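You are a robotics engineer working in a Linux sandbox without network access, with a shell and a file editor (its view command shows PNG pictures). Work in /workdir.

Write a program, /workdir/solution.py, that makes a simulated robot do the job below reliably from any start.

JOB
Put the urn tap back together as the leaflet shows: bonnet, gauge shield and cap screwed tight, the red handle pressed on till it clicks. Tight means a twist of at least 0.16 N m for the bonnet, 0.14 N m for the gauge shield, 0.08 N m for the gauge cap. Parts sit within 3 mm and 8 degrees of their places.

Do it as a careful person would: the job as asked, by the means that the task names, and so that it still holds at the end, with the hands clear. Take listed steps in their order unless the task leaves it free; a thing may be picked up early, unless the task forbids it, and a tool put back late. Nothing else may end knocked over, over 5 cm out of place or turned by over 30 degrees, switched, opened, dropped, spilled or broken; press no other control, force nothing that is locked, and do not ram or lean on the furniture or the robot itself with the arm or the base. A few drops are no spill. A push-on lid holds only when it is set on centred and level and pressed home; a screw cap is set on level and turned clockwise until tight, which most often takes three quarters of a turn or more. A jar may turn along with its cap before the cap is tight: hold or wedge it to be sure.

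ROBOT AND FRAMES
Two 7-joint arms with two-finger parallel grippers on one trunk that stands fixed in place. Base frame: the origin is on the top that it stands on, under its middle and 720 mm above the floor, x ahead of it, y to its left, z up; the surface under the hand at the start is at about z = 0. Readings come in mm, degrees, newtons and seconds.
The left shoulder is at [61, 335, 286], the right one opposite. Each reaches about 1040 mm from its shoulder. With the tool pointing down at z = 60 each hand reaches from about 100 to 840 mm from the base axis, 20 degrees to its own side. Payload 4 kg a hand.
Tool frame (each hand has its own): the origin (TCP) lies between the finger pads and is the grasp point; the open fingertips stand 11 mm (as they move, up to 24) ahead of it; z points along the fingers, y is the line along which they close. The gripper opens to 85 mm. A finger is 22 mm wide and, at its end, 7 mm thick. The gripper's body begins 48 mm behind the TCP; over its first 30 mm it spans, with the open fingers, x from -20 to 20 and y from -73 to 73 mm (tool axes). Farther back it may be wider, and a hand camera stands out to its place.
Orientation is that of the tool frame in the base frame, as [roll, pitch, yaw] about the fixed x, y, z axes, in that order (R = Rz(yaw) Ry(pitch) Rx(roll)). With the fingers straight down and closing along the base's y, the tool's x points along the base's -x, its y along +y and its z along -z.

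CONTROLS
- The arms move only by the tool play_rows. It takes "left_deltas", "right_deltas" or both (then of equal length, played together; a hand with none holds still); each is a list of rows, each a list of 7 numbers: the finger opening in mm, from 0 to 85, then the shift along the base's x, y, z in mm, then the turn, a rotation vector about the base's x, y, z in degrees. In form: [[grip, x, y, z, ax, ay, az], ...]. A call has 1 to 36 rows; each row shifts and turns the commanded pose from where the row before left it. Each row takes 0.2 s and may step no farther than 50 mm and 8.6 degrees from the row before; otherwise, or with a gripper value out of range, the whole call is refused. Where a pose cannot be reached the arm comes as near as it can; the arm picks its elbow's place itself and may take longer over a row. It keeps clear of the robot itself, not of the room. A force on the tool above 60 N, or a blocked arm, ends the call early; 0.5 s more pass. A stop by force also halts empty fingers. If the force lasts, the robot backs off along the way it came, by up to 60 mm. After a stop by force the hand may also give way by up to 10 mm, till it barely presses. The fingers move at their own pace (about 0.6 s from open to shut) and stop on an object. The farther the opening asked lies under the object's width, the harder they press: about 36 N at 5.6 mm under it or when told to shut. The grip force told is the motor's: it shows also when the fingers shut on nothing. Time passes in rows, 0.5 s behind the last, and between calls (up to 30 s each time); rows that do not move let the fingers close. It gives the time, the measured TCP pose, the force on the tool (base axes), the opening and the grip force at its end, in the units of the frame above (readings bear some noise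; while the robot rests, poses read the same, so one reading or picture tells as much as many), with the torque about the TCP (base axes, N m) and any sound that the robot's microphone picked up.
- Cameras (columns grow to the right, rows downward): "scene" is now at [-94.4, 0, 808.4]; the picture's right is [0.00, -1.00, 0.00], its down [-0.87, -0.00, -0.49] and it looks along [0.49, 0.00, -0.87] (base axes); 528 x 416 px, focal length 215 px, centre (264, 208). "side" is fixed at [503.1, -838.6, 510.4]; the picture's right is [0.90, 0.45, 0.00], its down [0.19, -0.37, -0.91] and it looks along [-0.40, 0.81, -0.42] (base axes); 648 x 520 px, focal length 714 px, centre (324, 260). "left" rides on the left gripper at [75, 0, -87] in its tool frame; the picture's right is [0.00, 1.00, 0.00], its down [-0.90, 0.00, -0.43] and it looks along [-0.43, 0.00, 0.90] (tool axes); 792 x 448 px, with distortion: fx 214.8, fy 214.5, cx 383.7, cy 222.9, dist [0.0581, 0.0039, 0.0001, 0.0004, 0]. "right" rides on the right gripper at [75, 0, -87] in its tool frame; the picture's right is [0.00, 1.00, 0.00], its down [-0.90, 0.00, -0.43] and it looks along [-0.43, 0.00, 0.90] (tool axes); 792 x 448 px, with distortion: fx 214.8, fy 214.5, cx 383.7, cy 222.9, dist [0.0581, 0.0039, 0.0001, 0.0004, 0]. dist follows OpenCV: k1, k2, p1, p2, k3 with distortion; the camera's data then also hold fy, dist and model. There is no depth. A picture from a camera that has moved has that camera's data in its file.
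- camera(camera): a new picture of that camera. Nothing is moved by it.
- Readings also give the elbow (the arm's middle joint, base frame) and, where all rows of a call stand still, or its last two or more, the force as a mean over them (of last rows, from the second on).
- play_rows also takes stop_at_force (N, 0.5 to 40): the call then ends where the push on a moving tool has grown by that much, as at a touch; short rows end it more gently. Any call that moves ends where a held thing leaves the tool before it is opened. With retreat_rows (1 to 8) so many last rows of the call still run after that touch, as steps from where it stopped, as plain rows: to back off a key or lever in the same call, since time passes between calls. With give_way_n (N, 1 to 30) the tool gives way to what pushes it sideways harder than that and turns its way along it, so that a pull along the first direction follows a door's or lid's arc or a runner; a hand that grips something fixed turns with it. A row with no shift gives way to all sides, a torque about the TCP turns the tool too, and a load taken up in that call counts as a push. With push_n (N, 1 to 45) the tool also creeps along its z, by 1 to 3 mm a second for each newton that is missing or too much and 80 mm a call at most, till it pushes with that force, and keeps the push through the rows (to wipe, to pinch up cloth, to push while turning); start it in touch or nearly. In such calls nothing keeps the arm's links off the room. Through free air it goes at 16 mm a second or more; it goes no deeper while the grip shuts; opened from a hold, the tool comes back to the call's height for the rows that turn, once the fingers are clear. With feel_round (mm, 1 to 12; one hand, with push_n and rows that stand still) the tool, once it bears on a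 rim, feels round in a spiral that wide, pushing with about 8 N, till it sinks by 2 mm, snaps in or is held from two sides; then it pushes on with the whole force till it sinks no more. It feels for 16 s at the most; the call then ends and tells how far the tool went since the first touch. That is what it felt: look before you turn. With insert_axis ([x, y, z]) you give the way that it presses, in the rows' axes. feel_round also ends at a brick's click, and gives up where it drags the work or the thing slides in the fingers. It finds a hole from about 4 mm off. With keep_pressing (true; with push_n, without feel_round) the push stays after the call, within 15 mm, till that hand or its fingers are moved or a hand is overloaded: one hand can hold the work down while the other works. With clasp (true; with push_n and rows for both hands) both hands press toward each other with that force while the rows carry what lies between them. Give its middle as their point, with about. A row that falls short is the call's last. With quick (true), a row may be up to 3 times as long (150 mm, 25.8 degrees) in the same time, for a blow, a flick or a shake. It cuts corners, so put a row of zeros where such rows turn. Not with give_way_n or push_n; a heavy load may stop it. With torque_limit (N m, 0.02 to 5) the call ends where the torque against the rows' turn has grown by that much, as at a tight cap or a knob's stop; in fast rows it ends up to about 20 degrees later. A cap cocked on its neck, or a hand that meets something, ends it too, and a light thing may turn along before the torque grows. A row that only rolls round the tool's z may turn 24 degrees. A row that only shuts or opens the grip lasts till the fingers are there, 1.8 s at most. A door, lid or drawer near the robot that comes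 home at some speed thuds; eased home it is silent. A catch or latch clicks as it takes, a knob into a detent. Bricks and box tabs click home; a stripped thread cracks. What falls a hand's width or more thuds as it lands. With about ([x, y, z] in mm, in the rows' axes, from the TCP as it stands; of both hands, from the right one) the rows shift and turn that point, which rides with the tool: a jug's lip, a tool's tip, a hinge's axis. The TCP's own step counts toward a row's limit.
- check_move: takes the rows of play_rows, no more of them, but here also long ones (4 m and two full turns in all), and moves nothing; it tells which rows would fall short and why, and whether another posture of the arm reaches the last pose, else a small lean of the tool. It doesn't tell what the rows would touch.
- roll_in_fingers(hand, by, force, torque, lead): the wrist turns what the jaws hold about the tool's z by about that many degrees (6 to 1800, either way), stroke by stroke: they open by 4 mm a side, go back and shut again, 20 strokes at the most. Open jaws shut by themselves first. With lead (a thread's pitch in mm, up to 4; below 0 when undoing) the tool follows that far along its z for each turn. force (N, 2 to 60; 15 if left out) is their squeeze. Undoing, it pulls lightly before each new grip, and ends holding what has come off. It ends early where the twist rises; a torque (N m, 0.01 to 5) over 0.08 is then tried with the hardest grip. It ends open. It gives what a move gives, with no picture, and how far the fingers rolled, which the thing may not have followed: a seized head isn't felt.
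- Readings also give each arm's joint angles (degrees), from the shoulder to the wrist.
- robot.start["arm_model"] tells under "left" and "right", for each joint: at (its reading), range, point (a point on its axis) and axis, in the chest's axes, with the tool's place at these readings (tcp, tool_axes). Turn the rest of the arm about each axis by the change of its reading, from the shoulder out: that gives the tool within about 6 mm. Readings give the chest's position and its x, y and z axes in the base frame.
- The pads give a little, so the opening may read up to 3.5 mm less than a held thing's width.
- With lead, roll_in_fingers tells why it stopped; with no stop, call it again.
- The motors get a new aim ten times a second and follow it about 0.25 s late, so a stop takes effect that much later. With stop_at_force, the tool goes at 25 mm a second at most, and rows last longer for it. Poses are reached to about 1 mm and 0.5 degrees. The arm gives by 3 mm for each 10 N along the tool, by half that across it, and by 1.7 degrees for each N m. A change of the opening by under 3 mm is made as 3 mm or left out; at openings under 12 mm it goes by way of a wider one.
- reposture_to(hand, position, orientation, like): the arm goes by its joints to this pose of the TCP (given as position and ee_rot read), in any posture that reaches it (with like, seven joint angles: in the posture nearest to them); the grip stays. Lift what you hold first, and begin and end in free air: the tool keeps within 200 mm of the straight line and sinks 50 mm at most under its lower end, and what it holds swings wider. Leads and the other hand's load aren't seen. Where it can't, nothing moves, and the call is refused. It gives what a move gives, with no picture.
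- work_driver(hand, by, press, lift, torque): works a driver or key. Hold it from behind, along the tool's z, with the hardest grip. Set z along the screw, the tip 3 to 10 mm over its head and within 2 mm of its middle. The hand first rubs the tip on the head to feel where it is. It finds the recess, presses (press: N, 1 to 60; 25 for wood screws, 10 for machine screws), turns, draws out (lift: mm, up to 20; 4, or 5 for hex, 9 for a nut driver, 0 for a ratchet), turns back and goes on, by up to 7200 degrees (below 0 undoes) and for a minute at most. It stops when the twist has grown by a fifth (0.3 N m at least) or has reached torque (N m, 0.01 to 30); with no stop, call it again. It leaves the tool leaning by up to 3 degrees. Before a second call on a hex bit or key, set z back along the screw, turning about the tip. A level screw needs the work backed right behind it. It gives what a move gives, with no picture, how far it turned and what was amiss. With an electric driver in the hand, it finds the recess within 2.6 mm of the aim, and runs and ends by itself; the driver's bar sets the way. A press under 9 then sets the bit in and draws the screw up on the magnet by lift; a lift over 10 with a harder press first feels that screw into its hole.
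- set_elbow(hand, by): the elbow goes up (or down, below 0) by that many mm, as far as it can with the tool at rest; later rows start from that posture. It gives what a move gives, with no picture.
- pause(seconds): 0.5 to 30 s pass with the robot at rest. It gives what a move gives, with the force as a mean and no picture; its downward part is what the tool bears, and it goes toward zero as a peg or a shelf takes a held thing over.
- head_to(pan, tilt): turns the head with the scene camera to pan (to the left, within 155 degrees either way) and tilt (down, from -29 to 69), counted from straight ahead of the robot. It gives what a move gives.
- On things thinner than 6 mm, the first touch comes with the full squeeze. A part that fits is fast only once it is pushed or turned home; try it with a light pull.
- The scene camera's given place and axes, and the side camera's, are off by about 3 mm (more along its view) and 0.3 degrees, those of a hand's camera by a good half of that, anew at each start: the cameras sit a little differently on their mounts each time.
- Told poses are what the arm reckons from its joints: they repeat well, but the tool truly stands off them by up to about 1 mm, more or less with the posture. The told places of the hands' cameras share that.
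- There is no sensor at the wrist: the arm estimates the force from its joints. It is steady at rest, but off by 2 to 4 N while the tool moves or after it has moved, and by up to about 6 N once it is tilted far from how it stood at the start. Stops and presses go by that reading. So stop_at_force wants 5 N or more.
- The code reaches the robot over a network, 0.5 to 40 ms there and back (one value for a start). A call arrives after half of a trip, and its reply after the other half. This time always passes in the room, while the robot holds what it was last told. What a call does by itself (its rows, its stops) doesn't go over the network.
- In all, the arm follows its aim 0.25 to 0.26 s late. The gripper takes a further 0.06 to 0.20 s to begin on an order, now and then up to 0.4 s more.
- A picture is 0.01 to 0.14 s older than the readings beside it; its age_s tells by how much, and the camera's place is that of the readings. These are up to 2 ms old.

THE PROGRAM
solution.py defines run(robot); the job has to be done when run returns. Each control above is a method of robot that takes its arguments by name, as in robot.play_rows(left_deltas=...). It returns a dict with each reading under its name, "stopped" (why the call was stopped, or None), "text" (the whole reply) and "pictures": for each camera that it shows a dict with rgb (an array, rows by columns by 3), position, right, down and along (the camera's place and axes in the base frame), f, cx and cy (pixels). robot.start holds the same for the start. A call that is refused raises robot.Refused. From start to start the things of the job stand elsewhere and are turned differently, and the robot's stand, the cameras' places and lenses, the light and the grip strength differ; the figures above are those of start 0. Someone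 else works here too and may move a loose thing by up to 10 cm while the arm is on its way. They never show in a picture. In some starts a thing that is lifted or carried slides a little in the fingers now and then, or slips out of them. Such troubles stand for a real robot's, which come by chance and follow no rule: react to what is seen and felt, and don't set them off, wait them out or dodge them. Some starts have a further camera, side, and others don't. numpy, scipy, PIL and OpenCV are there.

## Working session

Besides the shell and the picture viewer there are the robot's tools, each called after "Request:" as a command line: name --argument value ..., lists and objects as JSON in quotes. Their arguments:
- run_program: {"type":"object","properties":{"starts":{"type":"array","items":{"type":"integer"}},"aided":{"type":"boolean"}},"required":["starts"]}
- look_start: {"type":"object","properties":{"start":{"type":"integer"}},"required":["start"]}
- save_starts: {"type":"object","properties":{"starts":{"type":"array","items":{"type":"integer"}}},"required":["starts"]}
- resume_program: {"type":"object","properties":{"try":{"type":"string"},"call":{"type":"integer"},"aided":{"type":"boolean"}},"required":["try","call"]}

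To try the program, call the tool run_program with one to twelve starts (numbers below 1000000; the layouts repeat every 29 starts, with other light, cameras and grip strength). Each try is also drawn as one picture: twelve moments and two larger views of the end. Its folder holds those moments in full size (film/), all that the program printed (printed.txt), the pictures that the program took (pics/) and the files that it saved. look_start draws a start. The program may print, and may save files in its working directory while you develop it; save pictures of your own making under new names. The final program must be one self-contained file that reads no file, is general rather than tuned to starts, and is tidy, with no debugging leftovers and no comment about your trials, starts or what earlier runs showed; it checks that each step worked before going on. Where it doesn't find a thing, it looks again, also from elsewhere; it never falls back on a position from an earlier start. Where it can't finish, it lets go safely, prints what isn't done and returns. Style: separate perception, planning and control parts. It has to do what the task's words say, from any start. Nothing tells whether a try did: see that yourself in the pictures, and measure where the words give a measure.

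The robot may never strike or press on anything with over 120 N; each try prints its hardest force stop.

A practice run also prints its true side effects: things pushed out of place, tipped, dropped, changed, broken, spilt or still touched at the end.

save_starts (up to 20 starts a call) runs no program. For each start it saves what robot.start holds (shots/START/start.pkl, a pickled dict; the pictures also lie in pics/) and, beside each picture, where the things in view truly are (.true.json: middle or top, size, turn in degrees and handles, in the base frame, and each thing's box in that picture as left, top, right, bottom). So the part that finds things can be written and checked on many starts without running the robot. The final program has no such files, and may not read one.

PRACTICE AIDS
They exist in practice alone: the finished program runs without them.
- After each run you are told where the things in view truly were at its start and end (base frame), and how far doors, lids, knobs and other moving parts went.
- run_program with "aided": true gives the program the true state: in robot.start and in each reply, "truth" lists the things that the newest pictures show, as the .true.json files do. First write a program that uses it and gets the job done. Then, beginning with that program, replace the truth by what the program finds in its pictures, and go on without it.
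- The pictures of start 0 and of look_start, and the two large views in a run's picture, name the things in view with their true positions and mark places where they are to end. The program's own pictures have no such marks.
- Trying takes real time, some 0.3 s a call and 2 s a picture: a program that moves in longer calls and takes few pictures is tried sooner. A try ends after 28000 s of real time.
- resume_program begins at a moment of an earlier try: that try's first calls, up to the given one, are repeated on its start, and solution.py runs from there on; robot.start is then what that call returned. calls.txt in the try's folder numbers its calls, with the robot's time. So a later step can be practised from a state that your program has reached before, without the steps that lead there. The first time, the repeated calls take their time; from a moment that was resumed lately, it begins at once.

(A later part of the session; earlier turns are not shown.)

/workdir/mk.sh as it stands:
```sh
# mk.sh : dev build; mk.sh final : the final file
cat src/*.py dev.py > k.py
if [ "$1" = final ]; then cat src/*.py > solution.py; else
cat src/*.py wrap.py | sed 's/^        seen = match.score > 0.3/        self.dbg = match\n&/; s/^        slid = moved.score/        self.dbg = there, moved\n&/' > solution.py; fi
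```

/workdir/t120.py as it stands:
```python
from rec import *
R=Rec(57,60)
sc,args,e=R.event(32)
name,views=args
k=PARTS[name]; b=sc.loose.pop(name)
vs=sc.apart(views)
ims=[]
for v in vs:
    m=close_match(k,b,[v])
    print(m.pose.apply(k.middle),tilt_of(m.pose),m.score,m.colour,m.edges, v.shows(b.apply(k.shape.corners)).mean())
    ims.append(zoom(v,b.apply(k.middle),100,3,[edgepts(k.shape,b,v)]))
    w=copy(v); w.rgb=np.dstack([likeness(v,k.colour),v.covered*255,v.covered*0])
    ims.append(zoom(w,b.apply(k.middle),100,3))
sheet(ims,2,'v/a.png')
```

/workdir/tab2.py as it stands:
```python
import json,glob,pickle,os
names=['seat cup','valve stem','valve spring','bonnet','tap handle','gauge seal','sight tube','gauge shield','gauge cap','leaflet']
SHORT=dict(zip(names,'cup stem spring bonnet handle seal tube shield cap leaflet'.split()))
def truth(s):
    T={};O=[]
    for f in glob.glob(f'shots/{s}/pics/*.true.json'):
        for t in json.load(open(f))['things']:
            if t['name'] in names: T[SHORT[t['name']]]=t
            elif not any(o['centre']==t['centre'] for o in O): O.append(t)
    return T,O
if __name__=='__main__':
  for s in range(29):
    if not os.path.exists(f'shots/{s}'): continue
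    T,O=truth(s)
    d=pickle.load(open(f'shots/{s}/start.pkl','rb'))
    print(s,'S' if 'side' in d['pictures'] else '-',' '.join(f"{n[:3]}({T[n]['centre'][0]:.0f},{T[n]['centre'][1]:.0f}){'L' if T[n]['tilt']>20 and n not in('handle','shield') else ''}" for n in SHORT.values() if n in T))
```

```bash
cd /workdir && cat src/p_*.py
```

```text
# ======================================================================================
# The job
# ======================================================================================

TRIES_A_STEP, SURVEYS_A_STEP, MOVES_A_FETCH, AIMS_A_GRIP, PLANS_A_CHOICE, ROUTES_A_PLAN = 14, 12, 7, 4, 60, 2
ABOVE_THE_TAP = 205.0
# Shifts of the aim along the tool's x and y. The fingers centre a part along y, so x is the less certain.
NUDGES = ((0, 0), (-0.8, 0), (0.8, 0), (0, 0.6), (0, 0), (0.8, 0), (-0.8, 0), (0, -0.6))


class Assembler:
    """Carries out the leaflet's steps, with one arm at work and the other parked."""

    def __init__(self, robot):
        self.arms = Body(robot).arms
        self.scene = Scene([arm.model.foot for arm in self.arms.values()])
        self.planner = Planner(self.scene, {hand: arm.model for hand, arm in self.arms.items()})
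        self.arm = None  # the one that is not parked
        self.spots = {name: [] for name in PARTS}  # where each part has been put down
        self.failed_grips = []
        self.surveys = 0  # how often the table has been looked over in this step

    # ---- getting about

    def routes(self, arm, goal):
        return self.planner.routes(arm.hand, arm.aim, arm.twist, goal, hand_points(arm.opening, arm.load),
                                   lowest=0 if arm.load else ABOVE_THE_TAP + 25)

    @staticmethod
    def follow(arm, legs):
        for leg, shift in zip(legs, (CAREFUL, FAST, CAREFUL)):
            if max(arm.aim.gap(leg[-1])) > 0.5:
                arm.move(*leg, shift=shift, rest=int(leg is legs[-1] or max(leg[-1].gap(legs[-1][-1])) < 0.5))

    def park(self, arm):
        """Take an arm out of the way, high and to its own side."""
        goal = arm.model.station(*PARK)
        climbs = self.planner.climbs(arm.hand, arm.aim, max(arm.aim.p[2], goal.p[2] + 40))
        ways = chain(islice(self.routes(arm, goal), 0, 15, 2) if self.scene.clutter is not None else (),
                     ([up, arm.model.arc(up[-1], goal, arm.twist), [goal]] for up in climbs))
        if legs := next((legs for legs in ways if arm.reaches(sum(legs, []))), None):
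            self.follow(arm, legs)
        else:
            arm.play(arm.steps(climbs[0], CAREFUL))
            if not arm.reposture(goal.at_height(climbs[0][-1].p[2])):
                raise Trouble("the arm finds no way to its side")
        if abs(arm.joints - arm.usual_posture(arm.aim)).max() > 30:
            arm.reposture(arm.aim)
        self.arm = None

    def begin(self, plans):
        """Go to the first pose of the first plan that an arm can carry out, and return that plan, or None."""
        if self.arm:
            self.arm.raise_elbow()
        for plan in islice(plans, PLANS_A_CHOICE):
            arm = self.arms[plan.hand]
            if self.arm not in (None, arm):
                self.park(self.arm)
            if not arm.load and abs(arm.opening - plan.opening) > 3:
                arm.set_opening(plan.opening)
            routes = (legs for legs in islice(self.routes(arm, plan.poses[0]), 3 * ROUTES_A_PLAN)
                      if self.planner.arm_stays_clear(arm.hand, arm.joints, [arm.aim, *sum(legs, []), *plan.poses[1:]]))
            for legs in islice(routes, ROUTES_A_PLAN):
                if arm.reaches(sum(legs, []) + plan.poses[1:]):
                    self.arm = arm
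                    self.follow(arm, legs)
                    return plan
        return None

    # ---- looking

    def survey(self, name):
        """Look over the whole table, from further places too if the part or the tap is not seen."""
        if self.arm:
            self.park(self.arm)
        self.surveys += 1
        views = []
        for stations in SURVEYS:
            for arm in self.arms.values():
                self.arm = arm
                arm.set_opening(85)
                for station in stations:
                    way = arm.model.arc(arm.aim, arm.model.station(*station), arm.twist)
                    if arm.reaches(way):
                        arm.move(*way, shift=FAST, rest=1)
                        views.append(arm.picture())
                self.park(arm)
            self.scene.survey(views)
            if name in self.scene.loose:
                return
        raise Trouble("it is not to be seen" if self.scene.tap else "the tap is not to be seen")

    def loaded_picture(self):
        """Take a picture, make sure in it that the held part has not slid, and return what else it shows."""
        arm, view = self.arm, self.arm.picture()
        if self.scene.sight_load(arm.load, view, arm.pose, arm.opening):
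            raise Trouble("it has slid in the fingers")
        return view.cover(arm.load.kind.shape.placed(arm.pose @ arm.load.pose))

    # ---- handling parts

    def grasp(self, name, part, grip):
        """Go slowly to the grip, close the fingers on a part that has this pose, and return the load."""
        arm, kind, opening = self.arm, PARTS[name], self.arm.opening
        if not arm.creep(grip.p - arm.aim.p) and arm.pose.gap(grip)[0] > 2.5:
            self.failed_grips.append(grip)
            raise Trouble("the fingers met something on their way to it")
        held = arm.pose.inverse() @ part
        endwise = abs(held.axis[1]) > 0.7
        arm.close_to(kind.height - 4 if endwise else kind.squeeze)
        self.scene.loose.pop(name, None)
        if not (arm.holds and (kind.height if endwise else kind.width) - 5 < arm.opening < opening - 5):
            self.failed_grips.append(grip)
            self.scene.rule_out(name, part)
            raise Trouble("the fingers did not close on it")
        held = held.turned(swing(held.axis, held.axis * (Y if endwise else X + Z)), fingertips(arm.opening) * Z)
        self.scene.handled[name] = Load(name, held.shifted(-held.apply(kind.middle) * Y), part.apply(kind.middle))
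        return self.scene.handled[name]

    def worth_a_try(self, plan):
        """Whether a plan's grip, or one much like it, has not yet failed twice."""
        return sum(distance < 12 and angle < 25 for distance, angle in map(plan.poses[3].gap, self.failed_grips)) < 2

    def take(self, name, plan, views):
        """Add two looks to the views of a part and take it as planned; tells whether it was where the plan has it."""
        arm = self.arm
        part = self.scene.loose[name] = plan.part
        for poses in ([], plan.poses[1:3]):
            if poses:
                arm.move(*(part @ plan.part.inverse() @ pose for pose in poses), rest=1)
            views.append(arm.picture())
            if not self.scene.sight(name, views):
                return False
            part = self.scene.loose[name]
            distance, angle = part.gap(plan.part)
            if distance > 4 or angle > 12 or angle_between(part.axis, plan.part.axis) > 5:
                return False
        near, grip, lifted, out = (part @ plan.part.inverse() @ pose for pose in plan.poses[2:])
        arm.move(near)
        arm.load = self.grasp(name, part, grip)
        arm.move(lifted, shift=2 * SLOW)
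        arm.move(out, rest=1)
        return True

    def take_back(self, step, inserters):
        """Take a part that is not right in the tap, and lift it out."""
        part = self.scene.loose.pop(step.part)
        plan = self.begin(self.planner.extractions(step, part, inserters))
        if not plan:
            raise Trouble("no hand can get at it")
        arm = self.arm
        arm.move(*plan.poses[1:3])
        load = self.grasp(step.part, part, plan.poses[3])
        if step.torque:
            arm.roll(-1500, torque=1)
            arm.close_to(load.kind.squeeze)
        arm.load = load
        arm.move(arm.aim.shifted(10 * Z), shift=SLOW)
        self.rise(step)

    def set_down(self, inserters):
        """Put the held part on a free spot, upright if the grip allows."""
        arm, load = self.arm, self.arm.load
        self.scene.sight_load(load, arm.picture(), arm.pose, arm.opening)
        plan = self.begin(self.planner.set_downs(arm.hand, arm.aim, load, arm.opening, inserters,
                                                 self.spots[load.name]))
        if not plan:
            raise Trouble("there is no place to put it down")
        self.spots[load.name].append(plan.part.apply(load.kind.middle))
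        planned = load.pose
        self.scene.sight_load(load, arm.picture(), arm.pose, arm.opening)
        down = plan.poses[1] @ planned @ load.pose.inverse()
        down = down.shifted(max(1 - down.apply(hand_points(arm.opening))[:, 2].min(), 0) * Z)
        arm.move(down.shifted(20 * Z))
        arm.creep(-20.3 * Z)
        arm.let_go(plan.opening)
        self.scene.loose[load.name] = plan.part
        arm.move(arm.aim.backed(STAND_OFF + 10), shift=3 * SLOW)

    def fetch(self, step, inserters):
        """Get a part into a hand that reaches the tap, upright and held from straight above."""
        if step.part in self.scene.loose and self.scene.loose[step.part].p[2] > 50:
            self.take_back(step, inserters)
            self.set_down(inserters)
        views = []
        for _ in range(MOVES_A_FETCH):
            if step.part not in self.scene.loose:
                views.clear()
                self.survey(step.part)
            plan = self.begin(filter(self.worth_a_try, self.planner.fetches(step.part, inserters)))
            if not plan:
                del self.scene.loose[step.part]
                raise Trouble("no hand can get at it")
            if self.take(step.part, plan, views):
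                if plan.direct:
                    return
                views.clear()
                self.set_down(inserters)
        if step.part in self.scene.loose:
            self.scene.rule_out(step.part, self.scene.loose.pop(step.part))
        raise Trouble("it could not be got into a good grip")

    def lower(self, step, plan, nudge):
        """Sight the held part's place and lower the part until it rests there; tells whether it went in."""
        arm = self.arm
        views = [self.loaded_picture()]
        arm.move(*plan.poses[1:3], rest=1)
        views.append(self.loaded_picture())
        meets, rests = self.scene.sight_target(step, views)
        meets, underside = meets + arm.aim.R @ [*nudge, 0], arm.load.pose.p

        def height():
            return arm.pose.apply(underside)[2]

        def sink(by, shift=SLOW):
            goal = height() + by[2]
            if arm.creep(by, shift) or height() < rests[2] + 1.2:
                return True
            if step.torque:
                arm.feel_in()
                arm.creep(min(goal - height(), 0) * Z, shift)
            return height() < goal + 1.2

        arm.move(arm.aim.shifted((meets - arm.pose.apply(underside)) * LEVEL))
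        lowest = rests[2] - 2 * bool(step.torque)
        entered = arm.line_up(meets + 2.5 * Z, underside) and sink(max(lowest - height(), -6.5) * Z, GENTLE)
        if entered and step.centred:
            entered = sink(rests + (step.centred - step.rests) * Z - arm.pose.apply(underside))
        if entered and height() > rests[2] + 1.2:
            sink((lowest - height()) * Z)
        self.scene.sight_load(arm.load, arm.picture(), arm.pose, arm.opening)
        return max(height(), arm.pose.apply(arm.load.pose.p)[2]) < rests[2] + step.play

    def insert(self, step, nudges):
        """Bring the held part into its place, with a slightly different aim after each miss."""
        arm = self.arm
        for nudge in islice(nudges, AIMS_A_GRIP):
            plan = self.begin(self.planner.insertions(step, arm.hand, arm.load))
            if not plan:
                raise Trouble("the hand does not reach its place")
            if self.lower(step, plan, nudge):
                return
            arm.move(arm.aim.at_height(plan.poses[2].p[2]), shift=2 * SLOW)
        raise Trouble("it does not go in")

    def screw_tight(self, step):
        """Screw the part down till the twist is reached, and again to be sure that it no longer gives."""
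        arm = self.arm
        for _ in range(6):
            tight, turned = arm.roll(400, step.torque)
            if tight and turned < 20:
                return
        raise Trouble("it does not get tight")

    def rise(self, step):
        """Draw the hand straight up, till it and its load are clear of the tap and of the part that was put in."""
        arm, kind = self.arm, PARTS[step.part]
        top = self.scene.tap.p[2] + max(step.clears, (step.home + kind.height) * (not arm.load))
        lowest = arm.aim.apply(hand_points(arm.opening, arm.load))[:, 2].min()
        arm.move(arm.aim.shifted(max(top + 15 - lowest, 0) * Z), shift=3 * SLOW)

    def inspect(self, step):
        """Look at a part's place, from another side too if need be; tells whether the part sits there."""
        plans = self.planner.inspections(step)
        if arm := self.arm:
            plans.sort(key=lambda plan: (plan.hand != arm.hand, sum(arm.aim.gap(plan.poses[0]))))
        for first in (0, len(plans) // 3 + 1):
            if plan := self.begin(plans[first:]):
                views = [self.arm.picture()]
                self.arm.move(*plan.poses[1:], rest=1)
                if self.scene.sight_fitted(step, views + [self.arm.picture()]):
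                    return True
        return False

    def inserters(self, step):
        """The hands that reach a part's place."""
        return [hand for hand in HANDS if self.planner.insertions(step, hand)] or list(HANDS)

    def assemble(self, step, nudges):
        """One try at one step of the leaflet."""
        if not self.scene.tap:
            self.survey(step.part)
        self.fetch(step, self.inserters(step))
        self.insert(step, nudges)
        if step.torque:
            self.screw_tight(step)
        else:
            self.arm.let_go(self.arm.opening + 10)
        self.rise(step)
        if step.clicks and not self.arm.press_till_click():
            raise Trouble("it does not click")
        if not self.inspect(step):
            raise Trouble("it does not sit in its place")

    def get_clear(self, step):
        """After trouble, take the hand away from what it was at, and put down what it still holds."""
        arm = self.arm
        if not arm or not self.scene.tap:
            return
        if not arm.load:
            arm.set_opening(max(arm.opening, PARTS[step.part].width + 12))
        if level_distance(arm.aim.p, self.scene.tap.apply(step.x * X)) < 25:
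            self.rise(step)
        elif arm.aim.p[2] < 100:
            arm.move(arm.aim.backed(STAND_OFF))
        if arm.load:
            self.set_down(self.inserters(step))

    def recover(self, step):
        """After trouble, get clear and look for a lost part in the tap; tells whether the step is done all the same."""
        self.get_clear(step)
        load = step.part not in self.scene.loose and self.scene.handled.get(step.part)
        if not (load and level_distance(load.last_place, self.scene.tap.apply(step.x * X)) < 90 and self.inspect(step)):
            return False
        if step.torque or step.clicks:  # nothing shows that it is fast, so it is put on anew
            self.scene.loose[step.part] = self.scene.fitted.pop(step.part)
        return step.part in self.scene.fitted

    def carry_out(self, step):
        """Try a step until it is done; tells whether it is."""
        nudges, self.surveys = cycle(NUDGES), 0
        for tries in range(TRIES_A_STEP):
            try:
                if not (tries and self.recover(step)):
                    self.assemble(step, nudges)
                return True
            except Trouble as trouble:
                print(f"{PARTS[step.part].label}: {trouble}")
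            if self.surveys >= SURVEYS_A_STEP:
                break
        return False

    def withdraw(self, step):
        """Leave the hand empty and out of the way."""
        with suppress(Trouble):
            self.get_clear(step)
        with suppress(Trouble):
            if self.arm and self.arm.load:
                self.arm.creep(-self.arm.aim.p[2] * Z)
                self.arm.let_go(self.arm.opening + 12)
            if self.arm:
                self.park(self.arm)

    def run(self):
        for arm in self.arms.values():
            with suppress(Trouble):
                self.park(arm)
        left = list(STEPS)
        while left and self.carry_out(left[0]):
            del left[0]
        self.withdraw(left[0] if left else STEPS[-1])
        if left:
            print("Not done:", ", ".join(PARTS[step.part].label for step in left))


def run(robot):
    Assembler(robot).run()
```

```bash
cd /workdir && sh mk.sh final && python -c "import solution" && (python -m pyflakes solution.py 2>&1 | head) ; grep -nE "open\(|pickle|truth|dbg|imwrite|savez" solution.py; timeout 500 python mc.py 3 2>&1 | tail -12; cp -r src src_bak_060; md5sum solution.py
```

```text
python3.13: No module named pyflakes
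044d9b891fba03639237b3c1512f513b  solution.py
```

```bash
cd /workdir && cat mc.py | head -50; timeout 300 python t120.py 2>&1 | tail -8
```

```text
from k import *
from tab2 import truth
import t22
A=t22.A; taps=pickle.load(open('v/taps.pkl','rb')); base=t22.scene(7)
def scene(s):
    T,O=truth(s); sc=Scene([A[h].foot for h in HANDS])
    sc.tap=t22.scene(24).tap if s==24 else Pose(*taps[s])
    L=np.array(T['leaflet']['centre']); 
    if L[1]<-500: L=sc.tap.p+[223,-48,0]
    x,y=GROUND[::2,::2,0],GROUND[::2,::2,1]
    h=np.where((abs(x-L[0])<110)&(abs(y-L[1])<215),np.clip(1.8*(x-L[0]+104),45,270),0)
    off=sc.tap.p[:2]-[230,-11]
    h=np.maximum(h,45*((x-off[0]>190)&(x-off[0]<400)&(y-off[1]<-375))); h=np.maximum(h,45*((x<330)&(y-off[1]>430)&(x>30)&(s!=24)))
    sc.clutter=distance_grid(h); sc.wall=L[0]+250
    sc.free=(np.kron(h,np.ones((2,2)))==0)[:GROUND.shape[0],:GROUND.shape[1]]&(GROUND[...,0]>-40)&(GROUND[...,1]<400)
    for n,k in PARTS.items():
        c=np.array(T[n]['centre'],float)
        if n=='tube':
            R=turn(Z,T[n]['yaw']); sc.block=Pose(c*LEVEL-R@[25,0,0],R); sc.loose[n]=sc.block@TUBE_IN_BLOCK
        else: sc.loose[n]=k.resting(90*(T[n]['tilt']>45),np.array(c)*LEVEL,T[n]['yaw']-90)
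    return sc
def desc(p):
    g=p.poses[3] if len(p.poses)>3 else p.poses[1]; pol=A[p.hand].polar(g)
    return '%s c%.1f w%.0f d%.0f tw%.0f l%.0f r%.0f'%(p.hand[0],p.cost,pol[0],pol[1],pol[5],angle_between(g.axis,-Z),57*g.R[2,1])
def dry(sc,verbose=False,only=None):
    P=Planner(sc,A); outs=[]
    for step in STEPS:
        n=step.part; k=PARTS[n]; bad=False
        if not only or n in only:
          I={h:P.insertions(step,h) for h in HANDS}; ins=[h for h in HANDS if I[h]]
          out=n+' %s ins:'%sc.loose[n].apply(k.middle)[:2].round()+''.join(h[0] for h in ins); bad=not ins
          for it in range(4):
            D=list(islice(P.fetches(n,ins),1))
            if not D: out+=' | NONE'; bad=True; break
            p=D[0]; out+=(' | direct ' if p.direct else ' | take ')+desc(p); bad|=p.cost>(4.5 if p.direct else 12)
            if p.direct: break
            load=Load(n,p.poses[3].inverse()@p.part); del sc.loose[n]
            q=next(P.set_downs(p.hand,p.poses[5],load,p.opening-14,ins),None)
            if not q: out+=' NO SETDOWN'; bad=True; break
            out+=' down %s t%d'%(q.part.p[:2].round(),tilt_of(q.part)); sc.loose[n]=q.part
          if bad or verbose: outs.append(out)
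        sc.loose.pop(n,None); sc.fitted[n]=sc.tap@at(step.x,0,step.home)
    return outs
if __name__=='__main__':
    for s in map(int,sys.argv[1:]):
        t=time.time()
        for o in dry(scene(s)): print(s,o,flush=True)
[ 97.15 -35.95  20.46] 0 1.03 0.4262256224670116 97 1.0
[ 97.15 -35.95  20.75] 0 0.03 0.0 0 0.0
```

Request:
run_program --starts '[73,75,76,77,78,79,80,81,82,83,84,85]'

```text
start 73: the program ran to its end; ended at 1120 s after 623 calls; force stops 0; side effects: none; picture: runs/060_start73/film.png
truly, at the start (base frame, mm): seat cup middle [82.0, -66.0, 11.0], turned -154.0 degrees; valve stem middle [411.0, 224.0, 26.0], turned -114.0 degrees; valve spring middle [147.0, -206.0, 8.0], turned 5.0 degrees; gauge seal middle [147.0, -10.0, 4.0], turned 52.0 degrees; sight tube middle [230.0, 105.0, 54.0], turned -97.0 degrees; bonnet middle [165.0, 184.0, 21.0], turned -55.0 degrees; tap handle middle [287.0, 306.0, 9.0], turned -109.0 degrees; gauge shield middle [127.0, 97.0, 14.0], turned -44.0 degrees; gauge cap middle [228.0, -280.0, 8.0], turned -8.0 degrees; leaflet middle [451.0, -80.0, 133.0], turned -95.0 degrees; spacer bush middle [336.0, -403.0, 8.0], turned -91.0 degrees; wash jet middle [268.0, -410.0, 17.0], turned -91.0 degrees; thrust washer middle [335.0, -468.0, 3.0], turned -91.0 degrees; wash jet middle [267.0, -454.0, 17.0], turned -91.0 degrees; wash jet middle [223.0, -409.0, 17.0], turned -91.0 degrees; wash jet middle [222.0, -453.0, 17.0], turned -91.0 degrees
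truly, at the end (base frame, mm): seat cup middle [231.0, -11.0, 69.0], turned -125.0 degrees; valve spring middle [230.0, -11.0, 92.0], turned 5.0 degrees; gauge seal middle [230.0, -79.0, 70.0], turned 77.0 degrees; sight tube middle [230.0, -80.0, 124.0], turned -112.0 degrees; bonnet middle [230.0, -11.0, 85.0], turned -131.0 degrees; tap handle middle [230.0, -11.0, 132.0], turned 89.0 degrees; gauge shield middle [229.0, -79.0, 130.0], turned 131.0 degrees; gauge cap middle [229.0, -79.0, 180.0], turned -8.0 degrees; leaflet middle [506.0, -710.0, 133.0], turned -91.0 degrees; wash arm middle [280.0, -707.0, 13.0], turned -91.0 degrees; rinse arm middle [352.0, -708.0, 10.0], turned -91.0 degrees; folded blue t-shirt middle [160.0, 542.0, 31.0], turned -89.0 degrees; folded blue t-shirt middle [161.0, 534.0, 10.0], turned -92.0 degrees; wash jet middle [267.0, -454.0, 17.0], turned -91.0 degrees; thrust washer middle [335.0, -468.0, 3.0], turned -91.0 degrees; wash jet middle [222.0, -453.0, 17.0], turned -91.0 degrees

start 75: the program ran to its end; ended at 1120 s after 614 calls; force stops 0; side effects: none; picture: runs/060_start75/film.png
truly, at the start (base frame, mm): seat cup middle [164.0, -121.0, 11.0], turned 14.0 degrees; valve stem middle [185.0, 280.0, 26.0], turned 79.0 degrees; valve spring middle [185.0, 19.0, 8.0], turned 138.0 degrees; gauge seal middle [158.0, -9.0, 4.0], turned -3.0 degrees; sight tube middle [321.0, 188.0, 54.0], turned -70.0 degrees; bonnet middle [91.0, -50.0, 21.0], turned 54.0 degrees; tap handle middle [250.0, 139.0, 9.0], turned -43.0 degrees; gauge shield middle [96.0, 154.0, 14.0], turned -84.0 degrees; gauge cap middle [163.0, -217.0, 8.0], turned -1.0 degrees; leaflet middle [490.0, -25.0, 133.0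], turned -91.0 degrees; draining block middle [313.0, 211.0, 9.0], turned -70.0 degrees; spacer bush middle [371.0, -367.0, 8.0], turned -91.0 degrees; wash jet middle [303.0, -375.0, 17.0], turned -91.0 degrees; wash jet middle [258.0, -374.0, 17.0], turned -91.0 degrees; wash jet middle [302.0, -419.0, 17.0], turned -91.0 degrees; thrust washer middle [370.0, -432.0, 3.0], turned -91.0 degrees
truly, at the end (base frame, mm): seat cup middle [266.0, 23.0, 69.0], turned 53.0 degrees; valve stem middle [266.0, 23.0, 92.0], turned 63.0 degrees; valve spring middle [266.0, 22.0, 92.0], turned 153.0 degrees; gauge seal middle [264.0, -45.0, 70.0], turned 32.0 degrees; sight tube middle [265.0, -44.0, 124.0], turned -71.0 degrees; bonnet middle [266.0, 24.0, 85.0], turned -78.0 degrees; tap handle middle [266.0, 23.0, 132.0], turned -90.0 degrees; gauge shield middle [265.0, -44.0, 130.0], turned 50.0 degrees; gauge cap middle [265.0, -44.0, 180.0], turned -1.0 degrees; wash arm middle [315.0, -672.0, 13.0], turned -91.0 degrees; folded blue t-shirt middle [195.0, 578.0, 31.0], turned -89.0 degrees; rinse arm middle [387.0, -673.0, 10.0], turned -91.0 degrees; leaflet middle [541.0, -674.0, 133.0], turned -91.0 degrees; folded blue t-shirt middle [196.0, 569.0, 10.0], turned -92.0 degrees; wash jet middle [302.0, -419.0, 17.0], turned -91.0 degrees; wash jet middle [257.0, -418.0, 17.0], turned -91.0 degrees

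start 76: the program ran to its end; ended at 1055 s after 553 calls; force stops 0; side effects: none; picture: runs/060_start76/film.png
truly, at the start (base frame, mm): seat cup middle [221.0, -151.0, 11.0], turned -53.0 degrees; valve stem middle [350.0, 339.0, 26.0], turned 122.0 degrees; valve spring middle [135.0, -169.0, 8.0], turned 122.0 degrees; gauge seal middle [188.0, -196.0, 4.0], turned -52.0 degrees; sight tube middle [299.0, 203.0, 54.0], turned -89.0 degrees; bonnet middle [173.0, 102.0, 21.0], turned 49.0 degrees; tap handle middle [218.0, 152.0, 9.0], turned -102.0 degrees; gauge shield middle [211.0, 320.0, 14.0], turned -36.0 degrees; gauge cap middle [292.0, -239.0, 8.0], turned 95.0 degrees; leaflet middle [453.0, 11.0, 133.0], turned -91.0 degrees; draining block middle [298.0, 228.0, 9.0], turned -89.0 degrees; spacer bush middle [335.0, -332.0, 8.0], turned -91.0 degrees; wash jet middle [267.0, -339.0, 17.0], turned -91.0 degrees; wash jet middle [267.0, -383.0, 17.0], turned -91.0 degrees; wash jet middle [222.0, -339.0, 17.0], turned -91.0 degrees; thrust washer middle [335.0, -397.0, 3.0], turned -91.0 degrees
truly, at the end (base frame, mm): seat cup middle [230.0, 59.0, 69.0], turned -21.0 degrees; valve stem middle [230.0, 60.0, 92.0], turned 29.0 degrees; valve spring middle [229.0, 61.0, 92.0], turned 124.0 degrees; gauge seal middle [229.0, -9.0, 70.0], turned -31.0 degrees; sight tube middle [229.0, -10.0, 124.0], turned -89.0 degrees; bonnet middle [230.0, 59.0, 85.0], turned 108.0 degrees; tap handle middle [230.0, 60.0, 132.0], turned 90.0 degrees; gauge shield middle [229.0, -9.0, 130.0], turned 159.0 degrees; gauge cap middle [229.0, -9.0, 180.0], turned 138.0 degrees; leaflet middle [505.0, -639.0, 133.0], turned -91.0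 degrees; wash arm middle [280.0, -636.0, 13.0], turned -91.0 degrees; rinse arm middle [352.0, -637.0, 10.0], turned -91.0 degrees; folded blue t-shirt middle [160.0, 613.0, 31.0], turned -89.0 degrees; folded blue t-shirt middle [161.0, 604.0, 10.0], turned -92.0 degrees; clean-out stopper middle [260.0, -933.0, 17.0], turned -91.0 degrees; nozzle block middle [215.0, -911.0, 8.0], turned -91.0 degrees

start 77: the program ran to its end; ended at 1133 s after 554 calls; force stops 0; side effects: none; picture: runs/060_start77/film.png
truly, at the start (base frame, mm): seat cup middle [308.0, -330.0, 11.0], turned -153.0 degrees; valve stem middle [182.0, 215.0, 26.0], turned 91.0 degrees; valve spring middle [77.0, -143.0, 8.0], turned -152.0 degrees; gauge seal middle [105.0, -83.0, 4.0], turned 121.0 degrees; sight tube middle [292.0, 118.0, 54.0], turned -91.0 degrees; bonnet middle [105.0, 201.0, 21.0], turned -174.0 degrees; tap handle middle [288.0, 259.0, 9.0], turned -58.0 degrees; gauge shield middle [124.0, 2.0, 14.0], turned 43.0 degrees; gauge cap middle [182.0, -180.0, 8.0], turned 78.0 degrees; leaflet middle [451.0, -65.0, 133.0], turned -93.0 degrees; spacer bush middle [336.0, -403.0, 8.0], turned -91.0 degrees; wash jet middle [268.0, -410.0, 17.0], turned -91.0 degrees; draining block middle [292.0, 143.0, 9.0], turned -91.0 degrees; wash jet middle [223.0, -409.0, 17.0], turned -91.0 degrees; wash jet middle [267.0, -454.0, 17.0], turned -91.0 degrees; thrust washer middle [335.0, -468.0, 3.0], turned -91.0 degrees
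truly, at the end (base frame, mm): seat cup middle [230.0, -11.0, 69.0], turned -123.0 degrees; valve stem middle [230.0, -11.0, 92.0], turned 75.0 degrees; valve spring middle [230.0, -11.0, 92.0], turned -123.0 degrees; gauge seal middle [230.0, -80.0, 70.0], turned -176.0 degrees; sight tube middle [229.0, -80.0, 124.0], turned -91.0 degrees; bonnet middle [230.0, -11.0, 85.0], turned 163.0 degrees; tap handle middle [230.0, -11.0, 132.0], turned 89.0 degrees; gauge shield middle [229.0, -79.0, 130.0], turned -2.0 degrees; gauge cap middle [229.0, -79.0, 180.0], turned 123.0 degrees; leaflet middle [506.0, -710.0, 133.0], turned -91.0 degrees; wash arm middle [280.0, -707.0, 13.0], turned -91.0 degrees; rinse arm middle [352.0, -708.0, 10.0], turned -91.0 degrees; folded blue t-shirt middle [160.0, 542.0, 31.0], turned -89.0 degrees; folded blue t-shirt middle [161.0, 534.0, 10.0], turned -92.0 degrees; wash jet middle [267.0, -454.0, 17.0], turned -91.0 degrees; thrust washer middle [335.0, -468.0, 3.0], turned -91.0 degrees

start 78: the program ran to its end; ended at 1058 s after 556 calls; force stops 0; side effects: none; picture: runs/060_start78/film.png
truly, at the start (base frame, mm): seat cup middle [172.0, -94.0, 11.0], turned -126.0 degrees; valve stem middle [191.0, 313.0, 26.0], turned -45.0 degrees; valve spring middle [181.0, -186.0, 8.0], turned -108.0 degrees; gauge seal middle [118.0, -61.0, 4.0], turned -25.0 degrees; sight tube middle [267.0, 113.0, 54.0], turned -107.0 degrees; bonnet middle [395.0, 291.0, 21.0], turned -23.0 degrees; tap handle middle [346.0, 202.0, 9.0], turned 96.0 degrees; gauge shield middle [126.0, 180.0, 14.0], turned 159.0 degrees; gauge cap middle [103.0, -127.0, 8.0], turned 14.0 degrees; leaflet middle [480.0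, -44.0, 133.0], turned -90.0 degrees; draining block middle [274.0, 137.0, 9.0], turned -107.0 degrees; wash jet middle [303.0, -375.0, 17.0], turned -91.0 degrees; spacer bush middle [371.0, -367.0, 8.0], turned -91.0 degrees; wash jet middle [258.0, -374.0, 17.0], turned -91.0 degrees; wash jet middle [302.0, -419.0, 17.0], turned -91.0 degrees; wash jet middle [257.0, -418.0, 17.0], turned -91.0 degrees
truly, at the end (base frame, mm): seat cup middle [265.0, 24.0, 69.0], turned -158.0 degrees; valve stem middle [265.0, 23.0, 92.0], turned -60.0 degrees; valve spring middle [266.0, 23.0, 92.0], turned -95.0 degrees; gauge seal middle [265.0, -44.0, 70.0], turned 28.0 degrees; sight tube middle [265.0, -44.0, 124.0], turned -107.0 degrees; bonnet middle [266.0, 24.0, 85.0], turned -67.0 degrees; tap handle middle [265.0, 23.0, 132.0], turned -90.0 degrees; gauge shield middle [265.0, -44.0, 130.0], turned 173.0 degrees; gauge cap middle [265.0, -44.0, 180.0], turned 28.0 degrees; wash arm middle [315.0, -672.0, 13.0], turned -91.0 degrees; folded blue t-shirt middle [195.0, 578.0, 31.0], turned -89.0 degrees; rinse arm middle [387.0, -673.0, 10.0], turned -91.0 degrees; leaflet middle [541.0, -674.0, 133.0], turned -91.0 degrees; folded blue t-shirt middle [196.0, 569.0, 10.0], turned -92.0 degrees; wash jet middle [302.0, -419.0, 17.0], turned -91.0 degrees; wash jet middle [257.0, -418.0, 17.0], turned -91.0 degrees

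start 79: the program ran to its end; ended at 557 s after 267 calls; force stops 0; side effects: none; picture: runs/060_start79/film.png
truly, at the start (base frame, mm): seat cup middle [126.0, 103.0, 11.0], turned 56.0 degrees; valve stem middle [95.0, 149.0, 26.0], turned -137.0 degrees; valve spring middle [212.0, -227.0, 8.0], turned -175.0 degrees; gauge seal middle [89.0, -128.0, 4.0], turned -31.0 degrees; sight tube middle [292.0, 118.0, 54.0], turned -91.0 degrees; bonnet middle [167.0, 175.0, 21.0], turned -121.0 degrees; tap handle middle [370.0, 238.0, 9.0], turned -138.0 degrees; gauge shield middle [116.0, 27.0, 14.0], turned 138.0 degrees; gauge cap middle [102.0, -30.0, 8.0], turned 136.0 degrees; leaflet middle [442.0, -70.0, 133.0], turned -93.0 degrees; draining block middle [292.0, 143.0, 9.0], turned -91.0 degrees
truly, at the end (base frame, mm): seat cup middle [231.0, -12.0, 69.0], turned 25.0 degrees; valve stem middle [231.0, -12.0, 92.0], turned -168.0 degrees; valve spring middle [231.0, -12.0, 92.0], turned -163.0 degrees; gauge seal middle [89.0, -128.0, 4.0], turned -31.0 degrees; sight tube middle [292.0, 118.0, 54.0], turned -91.0 degrees; bonnet middle [230.0, -11.0, 89.0], turned -94.0 degrees; tap handle middle [370.0, 238.0, 9.0], turned -138.0 degrees; gauge shield middle [116.0, 27.0, 14.0], turned 138.0 degrees; gauge cap middle [102.0, -30.0, 8.0], turned 136.0 degrees; leaflet middle [506.0, -710.0, 133.0], turned -91.0 degrees; folded blue t-shirt middle [160.0, 542.0, 31.0], turned -89.0 degrees; wash arm middle [280.0, -707.0, 13.0], turned -91.0 degrees; rinse arm middle [352.0, -708.0, 10.0], turned -91.0 degrees; folded blue t-shirt middle [161.0, 534.0, 10.0], turned -92.0 degrees; wash jet middle [267.0, -454.0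, 17.0], turned -91.0 degrees; wash jet middle [222.0, -453.0, 17.0], turned -91.0 degrees
bonnet: it does not get tight
bonnet: a pose is out of reach
bonnet: a pose is out of reach
bonnet: a pose is out of reach
bonnet: a pose is out of reach
bonnet: a pose is out of reach
bonnet: a pose is out of reach
bonnet: a pose is out of reach
bonnet: a pose is out of reach
bonnet: a pose is out of reach
bonnet: a pose is out of reach
bonnet: a pose is out of reach
bonnet: a pose is out of reach
bonnet: a pose is out of reach
Not done: bonnet, tap handle, gauge seal, sight tube, gauge shield, gauge cap

start 80: the program ran to its end; ended at 1199 s after 643 calls; force stops 0; side effects: none; picture: runs/060_start80/film.png
truly, at the start (base frame, mm): seat cup middle [78.0, -44.0, 11.0], turned -104.0 degrees; valve stem middle [309.0, 268.0, 26.0], turned 2.0 degrees; valve spring middle [240.0, -172.0, 8.0], turned -8.0 degrees; gauge seal middle [106.0, -88.0, 4.0], turned -166.0 degrees; sight tube middle [127.0, 167.0, 54.0], turned -90.0 degrees; bonnet middle [65.0, -138.0, 21.0], turned 176.0 degrees; tap handle middle [105.0, 47.0, 9.0], turned 169.0 degrees; gauge shield middle [258.0, 332.0, 14.0], turned 159.0 degrees; gauge cap middle [157.0, -259.0, 8.0], turned -11.0 degrees; leaflet middle [453.0, 12.0, 133.0], turned -91.0 degrees; wash jet middle [267.0, -339.0, 17.0], turned -91.0 degrees; spacer bush middle [336.0, -332.0, 8.0], turned -91.0 degrees; wash jet middle [267.0, -383.0, 17.0], turned -91.0 degrees; wash jet middle [222.0, -339.0, 17.0], turned -91.0 degrees; wash jet middle [222.0, -383.0, 17.0], turned -91.0 degrees; thrust washer middle [335.0, -397.0, 3.0], turned -91.0 degrees
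truly, at the end (base frame, mm): seat cup middle [230.0, 58.0, 69.0], turned -86.0 degrees; valve stem middle [230.0, 58.0, 92.0], turned -30.0 degrees; valve spring middle [231.0, 58.0, 92.0], turned 9.0 degrees; gauge seal middle [230.0, -9.0, 70.0], turned -116.0 degrees; sight tube middle [229.0, -9.0, 124.0], turned -89.0 degrees; bonnet middle [230.0, 59.0, 85.0], turned -139.0 degrees; tap handle middle [230.0, 59.0, 132.0], turned -91.0 degrees; gauge shield middle [229.0, -9.0, 130.0], turned 129.0 degrees; gauge cap middle [229.0, -9.0, 180.0], turned -85.0 degrees; leaflet middle [506.0, -639.0, 133.0], turned -91.0 degrees; wash arm middle [280.0, -636.0, 13.0], turned -91.0 degrees; rinse arm middle [352.0, -637.0, 10.0], turned -91.0 degrees; folded blue t-shirt middle [160.0, 613.0, 31.0], turned -89.0 degrees; folded blue t-shirt middle [161.0, 604.0, 10.0], turned -92.0 degrees; clean-out stopper middle [260.0, -933.0, 17.0], turned -91.0 degrees; nozzle block middle [216.0, -911.0, 8.0], turned -91.0 degrees

start 81: the program ran to its end; ended at 1401 s after 768 calls; force stops 0; side effects: none; picture: runs/060_start81/film.png
truly, at the start (base frame, mm): seat cup middle [85.0, -194.0, 11.0], turned 152.0 degrees; valve stem middle [127.0, -38.0, 26.0], turned -127.0 degrees; valve spring middle [219.0, -217.0, 8.0], turned -6.0 degrees; gauge seal middle [195.0, -184.0, 4.0], turned 112.0 degrees; sight tube middle [260.0, 152.0, 54.0], turned -83.0 degrees; bonnet middle [120.0, -110.0, 21.0], turned -90.0 degrees; tap handle middle [57.0, 185.0, 9.0], turned -43.0 degrees; gauge shield middle [98.0, 89.0, 14.0], turned -69.0 degrees; gauge cap middle [271.0, -284.0, 8.0], turned -2.0 degrees; leaflet middle [453.0, -62.0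, 133.0], turned -91.0 degrees; spacer bush middle [335.0, -403.0, 8.0], turned -91.0 degrees; wash jet middle [267.0, -410.0, 17.0], turned -91.0 degrees; thrust washer middle [335.0, -468.0, 3.0], turned -91.0 degrees; wash jet middle [267.0, -454.0, 17.0], turned -91.0 degrees; wash jet middle [222.0, -409.0, 17.0], turned -91.0 degrees; wash jet middle [222.0, -453.0, 17.0], turned -91.0 degrees
truly, at the end (base frame, mm): seat cup middle [230.0, -11.0, 69.0], turned 135.0 degrees; valve stem middle [230.0, -11.0, 92.0], turned -141.0 degrees; valve spring middle [230.0, -11.0, 92.0], turned -15.0 degrees; gauge seal middle [229.0, -80.0, 70.0], turned -121.0 degrees; sight tube middle [230.0, -79.0, 124.0], turned -80.0 degrees; bonnet middle [230.0, -12.0, 85.0], turned -65.0 degrees; tap handle middle [230.0, -11.0, 132.0], turned 89.0 degrees; gauge shield middle [229.0, -80.0, 130.0], turned 46.0 degrees; gauge cap middle [229.0, -80.0, 180.0], turned -106.0 degrees; leaflet middle [505.0, -710.0, 133.0], turned -91.0 degrees; wash arm middle [280.0, -707.0, 13.0], turned -91.0 degrees; rinse arm middle [352.0, -708.0, 10.0], turned -91.0 degrees; folded blue t-shirt middle [160.0, 542.0, 31.0], turned -89.0 degrees; folded blue t-shirt middle [161.0, 534.0, 10.0], turned -92.0 degrees; wash jet middle [267.0, -454.0, 17.0], turned -91.0 degrees; thrust washer middle [335.0, -468.0, 3.0], turned -91.0 degrees
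gauge seal: it does not sit in its place
gauge cap: it has slipped out of the fingers
gauge cap: a pose is out of reach

start 82: the program ran to its end; ended at 2466 s after 1221 calls; force stops 0; side effects: none; picture: runs/060_start82/film.png
truly, at the start (base frame, mm): seat cup middle [132.0, -18.0, 11.0], turned 145.0 degrees; valve stem middle [39.0, 246.0, 26.0], turned 163.0 degrees; valve spring middle [131.0, 40.0, 8.0], turned -137.0 degrees; gauge seal middle [66.0, -25.0, 4.0], turned -141.0 degrees; sight tube middle [191.0, 346.0, 54.0], turned -77.0 degrees; bonnet middle [-13.0, 210.0, 21.0], turned 166.0 degrees; tap handle middle [306.0, 489.0, 9.0], turned 15.0 degrees; gauge shield middle [-6.0, 434.0, 14.0], turned -93.0 degrees; gauge cap middle [197.0, -50.0, 8.0], turned 136.0 degrees; leaflet middle [383.0, 139.0, 133.0], turned -91.0 degrees; spacer bush middle [265.0, -191.0, 8.0], turned -91.0 degrees; draining block middle [185.0, 370.0, 9.0], turned -77.0 degrees; wash jet middle [197.0, -198.0, 17.0], turned -91.0 degrees; wash jet middle [152.0, -197.0, 17.0], turned -91.0 degrees; thrust washer middle [264.0, -256.0, 3.0], turned -91.0 degrees; wash jet middle [196.0, -242.0, 17.0], turned -91.0 degrees
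truly, at the end (base frame, mm): seat cup middle [160.0, 201.0, 69.0], turned 71.0 degrees; valve stem middle [160.0, 202.0, 92.0], turned 117.0 degrees; valve spring middle [160.0, 201.0, 92.0], turned -139.0 degrees; gauge seal middle [158.0, 132.0, 70.0], turned 157.0 degrees; sight tube middle [159.0, 133.0, 124.0], turned -32.0 degrees; bonnet middle [159.0, 201.0, 85.0], turned 120.0 degrees; tap handle middle [160.0, 201.0, 132.0], turned 89.0 degrees; gauge shield middle [159.0, 133.0, 130.0], turned 43.0 degrees; gauge cap middle [159.0, 133.0, 180.0], turned 121.0 degrees; leaflet middle [435.0, -498.0, 133.0], turned -91.0 degrees; clean-out stopper middle [190.0, -792.0, 17.0], turned -91.0 degrees; rinse arm middle [281.0, -496.0, 10.0], turned -91.0 degrees; nozzle block middle [145.0, -769.0, 8.0], turned -91.0 degrees; folded blue t-shirt middle [89.0, 754.0, 31.0], turned -89.0 degrees; wash arm middle [209.0, -495.0, 13.0], turned -91.0 degrees; folded blue t-shirt middle [90.0, 746.0, 10.0], turned -92.0 degrees
tap handle: there is no place to put it down
gauge seal: it could not be got into a good grip
gauge seal: it could not be got into a good grip
gauge seal: it could not be got into a good grip
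gauge seal: it could not be got into a good grip
gauge seal: it could not be got into a good grip

start 83: the program ran to its end; ended at 1331 s after 782 calls; force stops 0; side effects: none; picture: runs/060_start83/film.png
truly, at the start (base frame, mm): seat cup middle [148.0, -108.0, 11.0], turned 139.0 degrees; valve stem middle [372.0, 216.0, 26.0], turned -170.0 degrees; valve spring middle [87.0, -64.0, 8.0], turned 99.0 degrees; gauge seal middle [387.0, -356.0, 4.0], turned -162.0 degrees; sight tube middle [229.0, 73.0, 54.0], turned -106.0 degrees; bonnet middle [121.0, 166.0, 21.0], turned -19.0 degrees; tap handle middle [204.0, 206.0, 9.0], turned 131.0 degrees; gauge shield middle [42.0, 212.0, 14.0], turned 35.0 degrees; gauge cap middle [99.0, -168.0, 8.0], turned -90.0 degrees; leaflet middle [453.0, -59.0, 133.0], turned -91.0 degrees; draining block middle [236.0, 97.0, 9.0], turned -106.0 degrees; spacer bush middle [335.0, -403.0, 8.0], turned -91.0 degrees; wash jet middle [267.0, -410.0, 17.0], turned -91.0 degrees; wash jet middle [222.0, -409.0, 17.0], turned -91.0 degrees; wash jet middle [267.0, -454.0, 17.0], turned -91.0 degrees; thrust washer middle [335.0, -468.0, 3.0], turned -91.0 degrees
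truly, at the end (base frame, mm): seat cup middle [230.0, -12.0, 69.0], turned 106.0 degrees; valve stem middle [230.0, -12.0, 92.0], turned 145.0 degrees; valve spring middle [230.0, -12.0, 92.0], turned 172.0 degrees; gauge seal middle [229.0, -79.0, 70.0], turned -114.0 degrees; sight tube middle [229.0, -79.0, 124.0], turned -107.0 degrees; bonnet middle [230.0, -12.0, 85.0], turned -47.0 degrees; tap handle middle [230.0, -12.0, 132.0], turned -91.0 degrees; gauge shield middle [229.0, -80.0, 130.0], turned -177.0 degrees; gauge cap middle [229.0, -80.0, 180.0], turned -120.0 degrees; leaflet middle [505.0, -710.0, 133.0], turned -91.0 degrees; wash arm middle [280.0, -707.0, 13.0], turned -91.0 degrees; rinse arm middle [352.0, -708.0, 10.0], turned -91.0 degrees; folded blue t-shirt middle [160.0, 542.0, 31.0], turned -89.0 degrees; folded blue t-shirt middle [161.0, 534.0, 10.0], turned -92.0 degrees; wash jet middle [267.0, -454.0, 17.0], turned -91.0 degrees; thrust washer middle [335.0, -468.0, 3.0], turned -91.0 degrees
tap handle: it does not click
gauge shield: it has slipped out of the fingers

start 84: the program ran to its end; ended at 1165 s after 600 calls; force stops 0; side effects: none; picture: runs/060_start84/film.png
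truly, at the start (base frame, mm): seat cup middle [200.0, -289.0, 11.0], turned -51.0 degrees; valve stem middle [226.0, 245.0, 26.0], turned 48.0 degrees; valve spring middle [99.0, -187.0, 8.0], turned 159.0 degrees; gauge seal middle [116.0, -145.0, 4.0], turned -73.0 degrees; sight tube middle [253.0, 94.0, 54.0], turned -107.0 degrees; bonnet middle [36.0, 190.0, 21.0], turned 87.0 degrees; tap handle middle [143.0, 209.0, 9.0], turned -166.0 degrees; gauge shield middle [121.0, 106.0, 14.0], turned 160.0 degrees; gauge cap middle [81.0, -239.0, 8.0], turned -174.0 degrees; leaflet middle [449.0, -87.0, 133.0], turned -87.0 degrees; wash jet middle [268.0, -410.0, 17.0], turned -91.0 degrees; spacer bush middle [336.0, -403.0, 8.0], turned -91.0 degrees; wash jet middle [223.0, -409.0, 17.0], turned -91.0 degrees; wash jet middle [267.0, -454.0, 17.0], turned -91.0 degrees; wash jet middle [222.0, -453.0, 17.0], turned -91.0 degrees; wash jet middle [178.0, -409.0, 17.0], turned -91.0 degrees
truly, at the end (base frame, mm): seat cup middle [230.0, -12.0, 69.0], turned -37.0 degrees; valve stem middle [231.0, -12.0, 92.0], turned 34.0 degrees; valve spring middle [231.0, -13.0, 92.0], turned 157.0 degrees; gauge seal middle [230.0, -80.0, 70.0], turned -42.0 degrees; sight tube middle [229.0, -80.0, 124.0], turned -122.0 degrees; bonnet middle [230.0, -11.0, 85.0], turned 12.0 degrees; tap handle middle [231.0, -12.0, 132.0], turned -91.0 degrees; gauge shield middle [229.0, -79.0, 130.0], turned 30.0 degrees; gauge cap middle [229.0, -79.0, 180.0], turned -54.0 degrees; leaflet middle [506.0, -710.0, 133.0], turned -91.0 degrees; folded blue t-shirt middle [160.0, 542.0, 31.0], turned -89.0 degrees; wash arm middle [280.0, -707.0, 13.0], turned -91.0 degrees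; rinse arm middle [352.0, -708.0, 10.0], turned -91.0 degrees; folded blue t-shirt middle [161.0, 534.0, 10.0], turned -92.0 degrees; wash jet middle [267.0, -454.0, 17.0], turned -91.0 degrees; wash jet middle [222.0, -453.0, 17.0], turned -91.0 degrees

start 85: the program ran to its end; ended at 1403 s after 762 calls; force stops 0; side effects: none; picture: runs/060_start85/film.png
truly, at the start (base frame, mm): seat cup middle [83.0, -217.0, 11.0], turned -13.0 degrees; valve stem middle [198.0, 184.0, 26.0], turned 14.0 degrees; valve spring middle [197.0, -146.0, 8.0], turned 160.0 degrees; gauge seal middle [100.0, 6.0, 4.0], turned -39.0 degrees; sight tube middle [241.0, 224.0, 54.0], turned -79.0 degrees; bonnet middle [146.0, -71.0, 21.0], turned 52.0 degrees; tap handle middle [34.0, 142.0, 9.0], turned 9.0 degrees; gauge shield middle [352.0, 313.0, 14.0], turned -47.0 degrees; gauge cap middle [147.0, 86.0, 8.0], turned -41.0 degrees; leaflet middle [453.0, 12.0, 133.0], turned -91.0 degrees; spacer bush middle [336.0, -332.0, 8.0], turned -91.0 degrees; wash jet middle [267.0, -339.0, 17.0], turned -91.0 degrees; thrust washer middle [335.0, -397.0, 3.0], turned -91.0 degrees; wash jet middle [222.0, -339.0, 17.0], turned -91.0 degrees; wash jet middle [267.0, -383.0, 17.0], turned -91.0 degrees; jet block middle [222.0, -361.0, 8.0], turned -91.0 degrees
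truly, at the end (base frame, mm): seat cup middle [230.0, 60.0, 69.0], turned 10.0 degrees; valve stem middle [230.0, 60.0, 92.0], turned 29.0 degrees; valve spring middle [230.0, 60.0, 92.0], turned 173.0 degrees; gauge seal middle [229.0, -8.0, 70.0], turned 87.0 degrees; sight tube middle [230.0, -9.0, 124.0], turned -102.0 degrees; bonnet middle [230.0, 59.0, 85.0], turned 107.0 degrees; tap handle middle [230.0, 60.0, 132.0], turned 90.0 degrees; gauge shield middle [229.0, -9.0, 130.0], turned -13.0 degrees; gauge cap middle [229.0, -9.0, 180.0], turned -101.0 degrees; leaflet middle [506.0, -639.0, 133.0], turned -91.0 degrees; wash arm middle [280.0, -636.0, 13.0], turned -91.0 degrees; rinse arm middle [352.0, -637.0, 10.0], turned -91.0 degrees; folded blue t-shirt middle [160.0, 613.0, 31.0], turned -89.0 degrees; folded blue t-shirt middle [161.0, 604.0, 10.0], turned -92.0 degrees; clean-out stopper middle [260.0, -933.0, 17.0], turned -91.0 degrees; nozzle block middle [216.0, -911.0, 8.0], turned -91.0 degrees
gauge seal: it has slipped out of the fingers
gauge seal: the hand is held back on its way
```

```bash
cd /workdir; ls runs/060_start79 runs/060_start79/pics | head -80; tail -60 runs/060_start79/calls.txt | cut -c1-260
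```

```text
runs/060_start79:
calls.txt
film
film.png
pics
printed.txt
solution.py

runs/060_start79/pics:
000_left.json
000_left.png
000_right.json
000_right.png
000_scene.json
000_scene.png
000_side.json
000_side.png
014_left.json
014_left.png
018_left.json
018_left.png
021_left.json
021_left.png
025_left.json
025_left.png
033_right.json
033_right.png
036_right.json
036_right.png
040_right.json
040_right.png
043_right.json
043_right.png
054_right.json
054_right.png
057_right.json
057_right.png
069_right.json
069_right.png
071_right.json
071_right.png
092_right.json
092_right.png
099_right.json
099_right.png
102_right.json
102_right.png
109_right.json
109_right.png
111_right.json
111_right.png
124_right.json
124_right.png
126_right.json
126_right.png
138_right.json
138_right.png
144_right.json
144_right.png
147_right.json
147_right.png
159_left.json
159_left.png
161_left.json
161_left.png
173_left.json
173_left.png
176_left.json
176_left.png
210_left.json
210_left.png
215_left.json
215_left.png
217_left.json
217_left.png
228_right.json
228_right.png
230_right.json
230_right.png
242_right.json
208 289.3 s play_rows
209 291.6 s play_rows
210 292.5 s play_rows
211 292.6 s camera
212 294.6 s play_rows
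213 294.6 s camera
214 295.7 s play_rows
215 298.3 s play_rows
216 299.0 s play_rows
217 299.7 s play_rows
218 300.4 s play_rows
219 301.1 s play_rows
220 301.8 s play_rows
221 302.5 s play_rows
222 304.5 s play_rows
223 305.4 s play_rows
224 306.1 s play_rows
225 323.3 s play_rows
226 324.4 s play_rows
227 324.4 s camera
228 367.0 s roll_in_fingers
229 398.5 s roll_in_fingers
230 430.5 s roll_in_fingers
231 462.6 s roll_in_fingers
232 494.1 s roll_in_fingers
233 526.2 s roll_in_fingers
234 527.1 s play_rows
235 527.8 s play_rows
236 528.5 s play_rows
237 529.3 s play_rows
238 530.0 s play_rows
239 530.7 s play_rows
240 531.4 s play_rows
241 532.1 s play_rows
242 532.8 s play_rows
243 533.5 s play_rows
244 534.3 s play_rows
245 535.0 s play_rows
246 535.7 s play_rows
247 536.4 s play_rows
248 537.1 s play_rows
249 537.8 s play_rows
250 538.6 s play_rows
251 539.3 s play_rows
252 540.0 s play_rows
253 540.7 s play_rows
254 541.4 s play_rows
255 542.1 s play_rows
256 542.8 s play_rows
257 543.6 s play_rows
258 544.3 s play_rows
259 545.0 s play_rows
260 545.7 s play_rows
261 546.4 s play_rows
262 546.6 s check_move
263 546.7 s check_move
264 546.8 s check_move
265 546.9 s check_move
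266 547.6 s play_rows
267 557.1 s reposture_to
```

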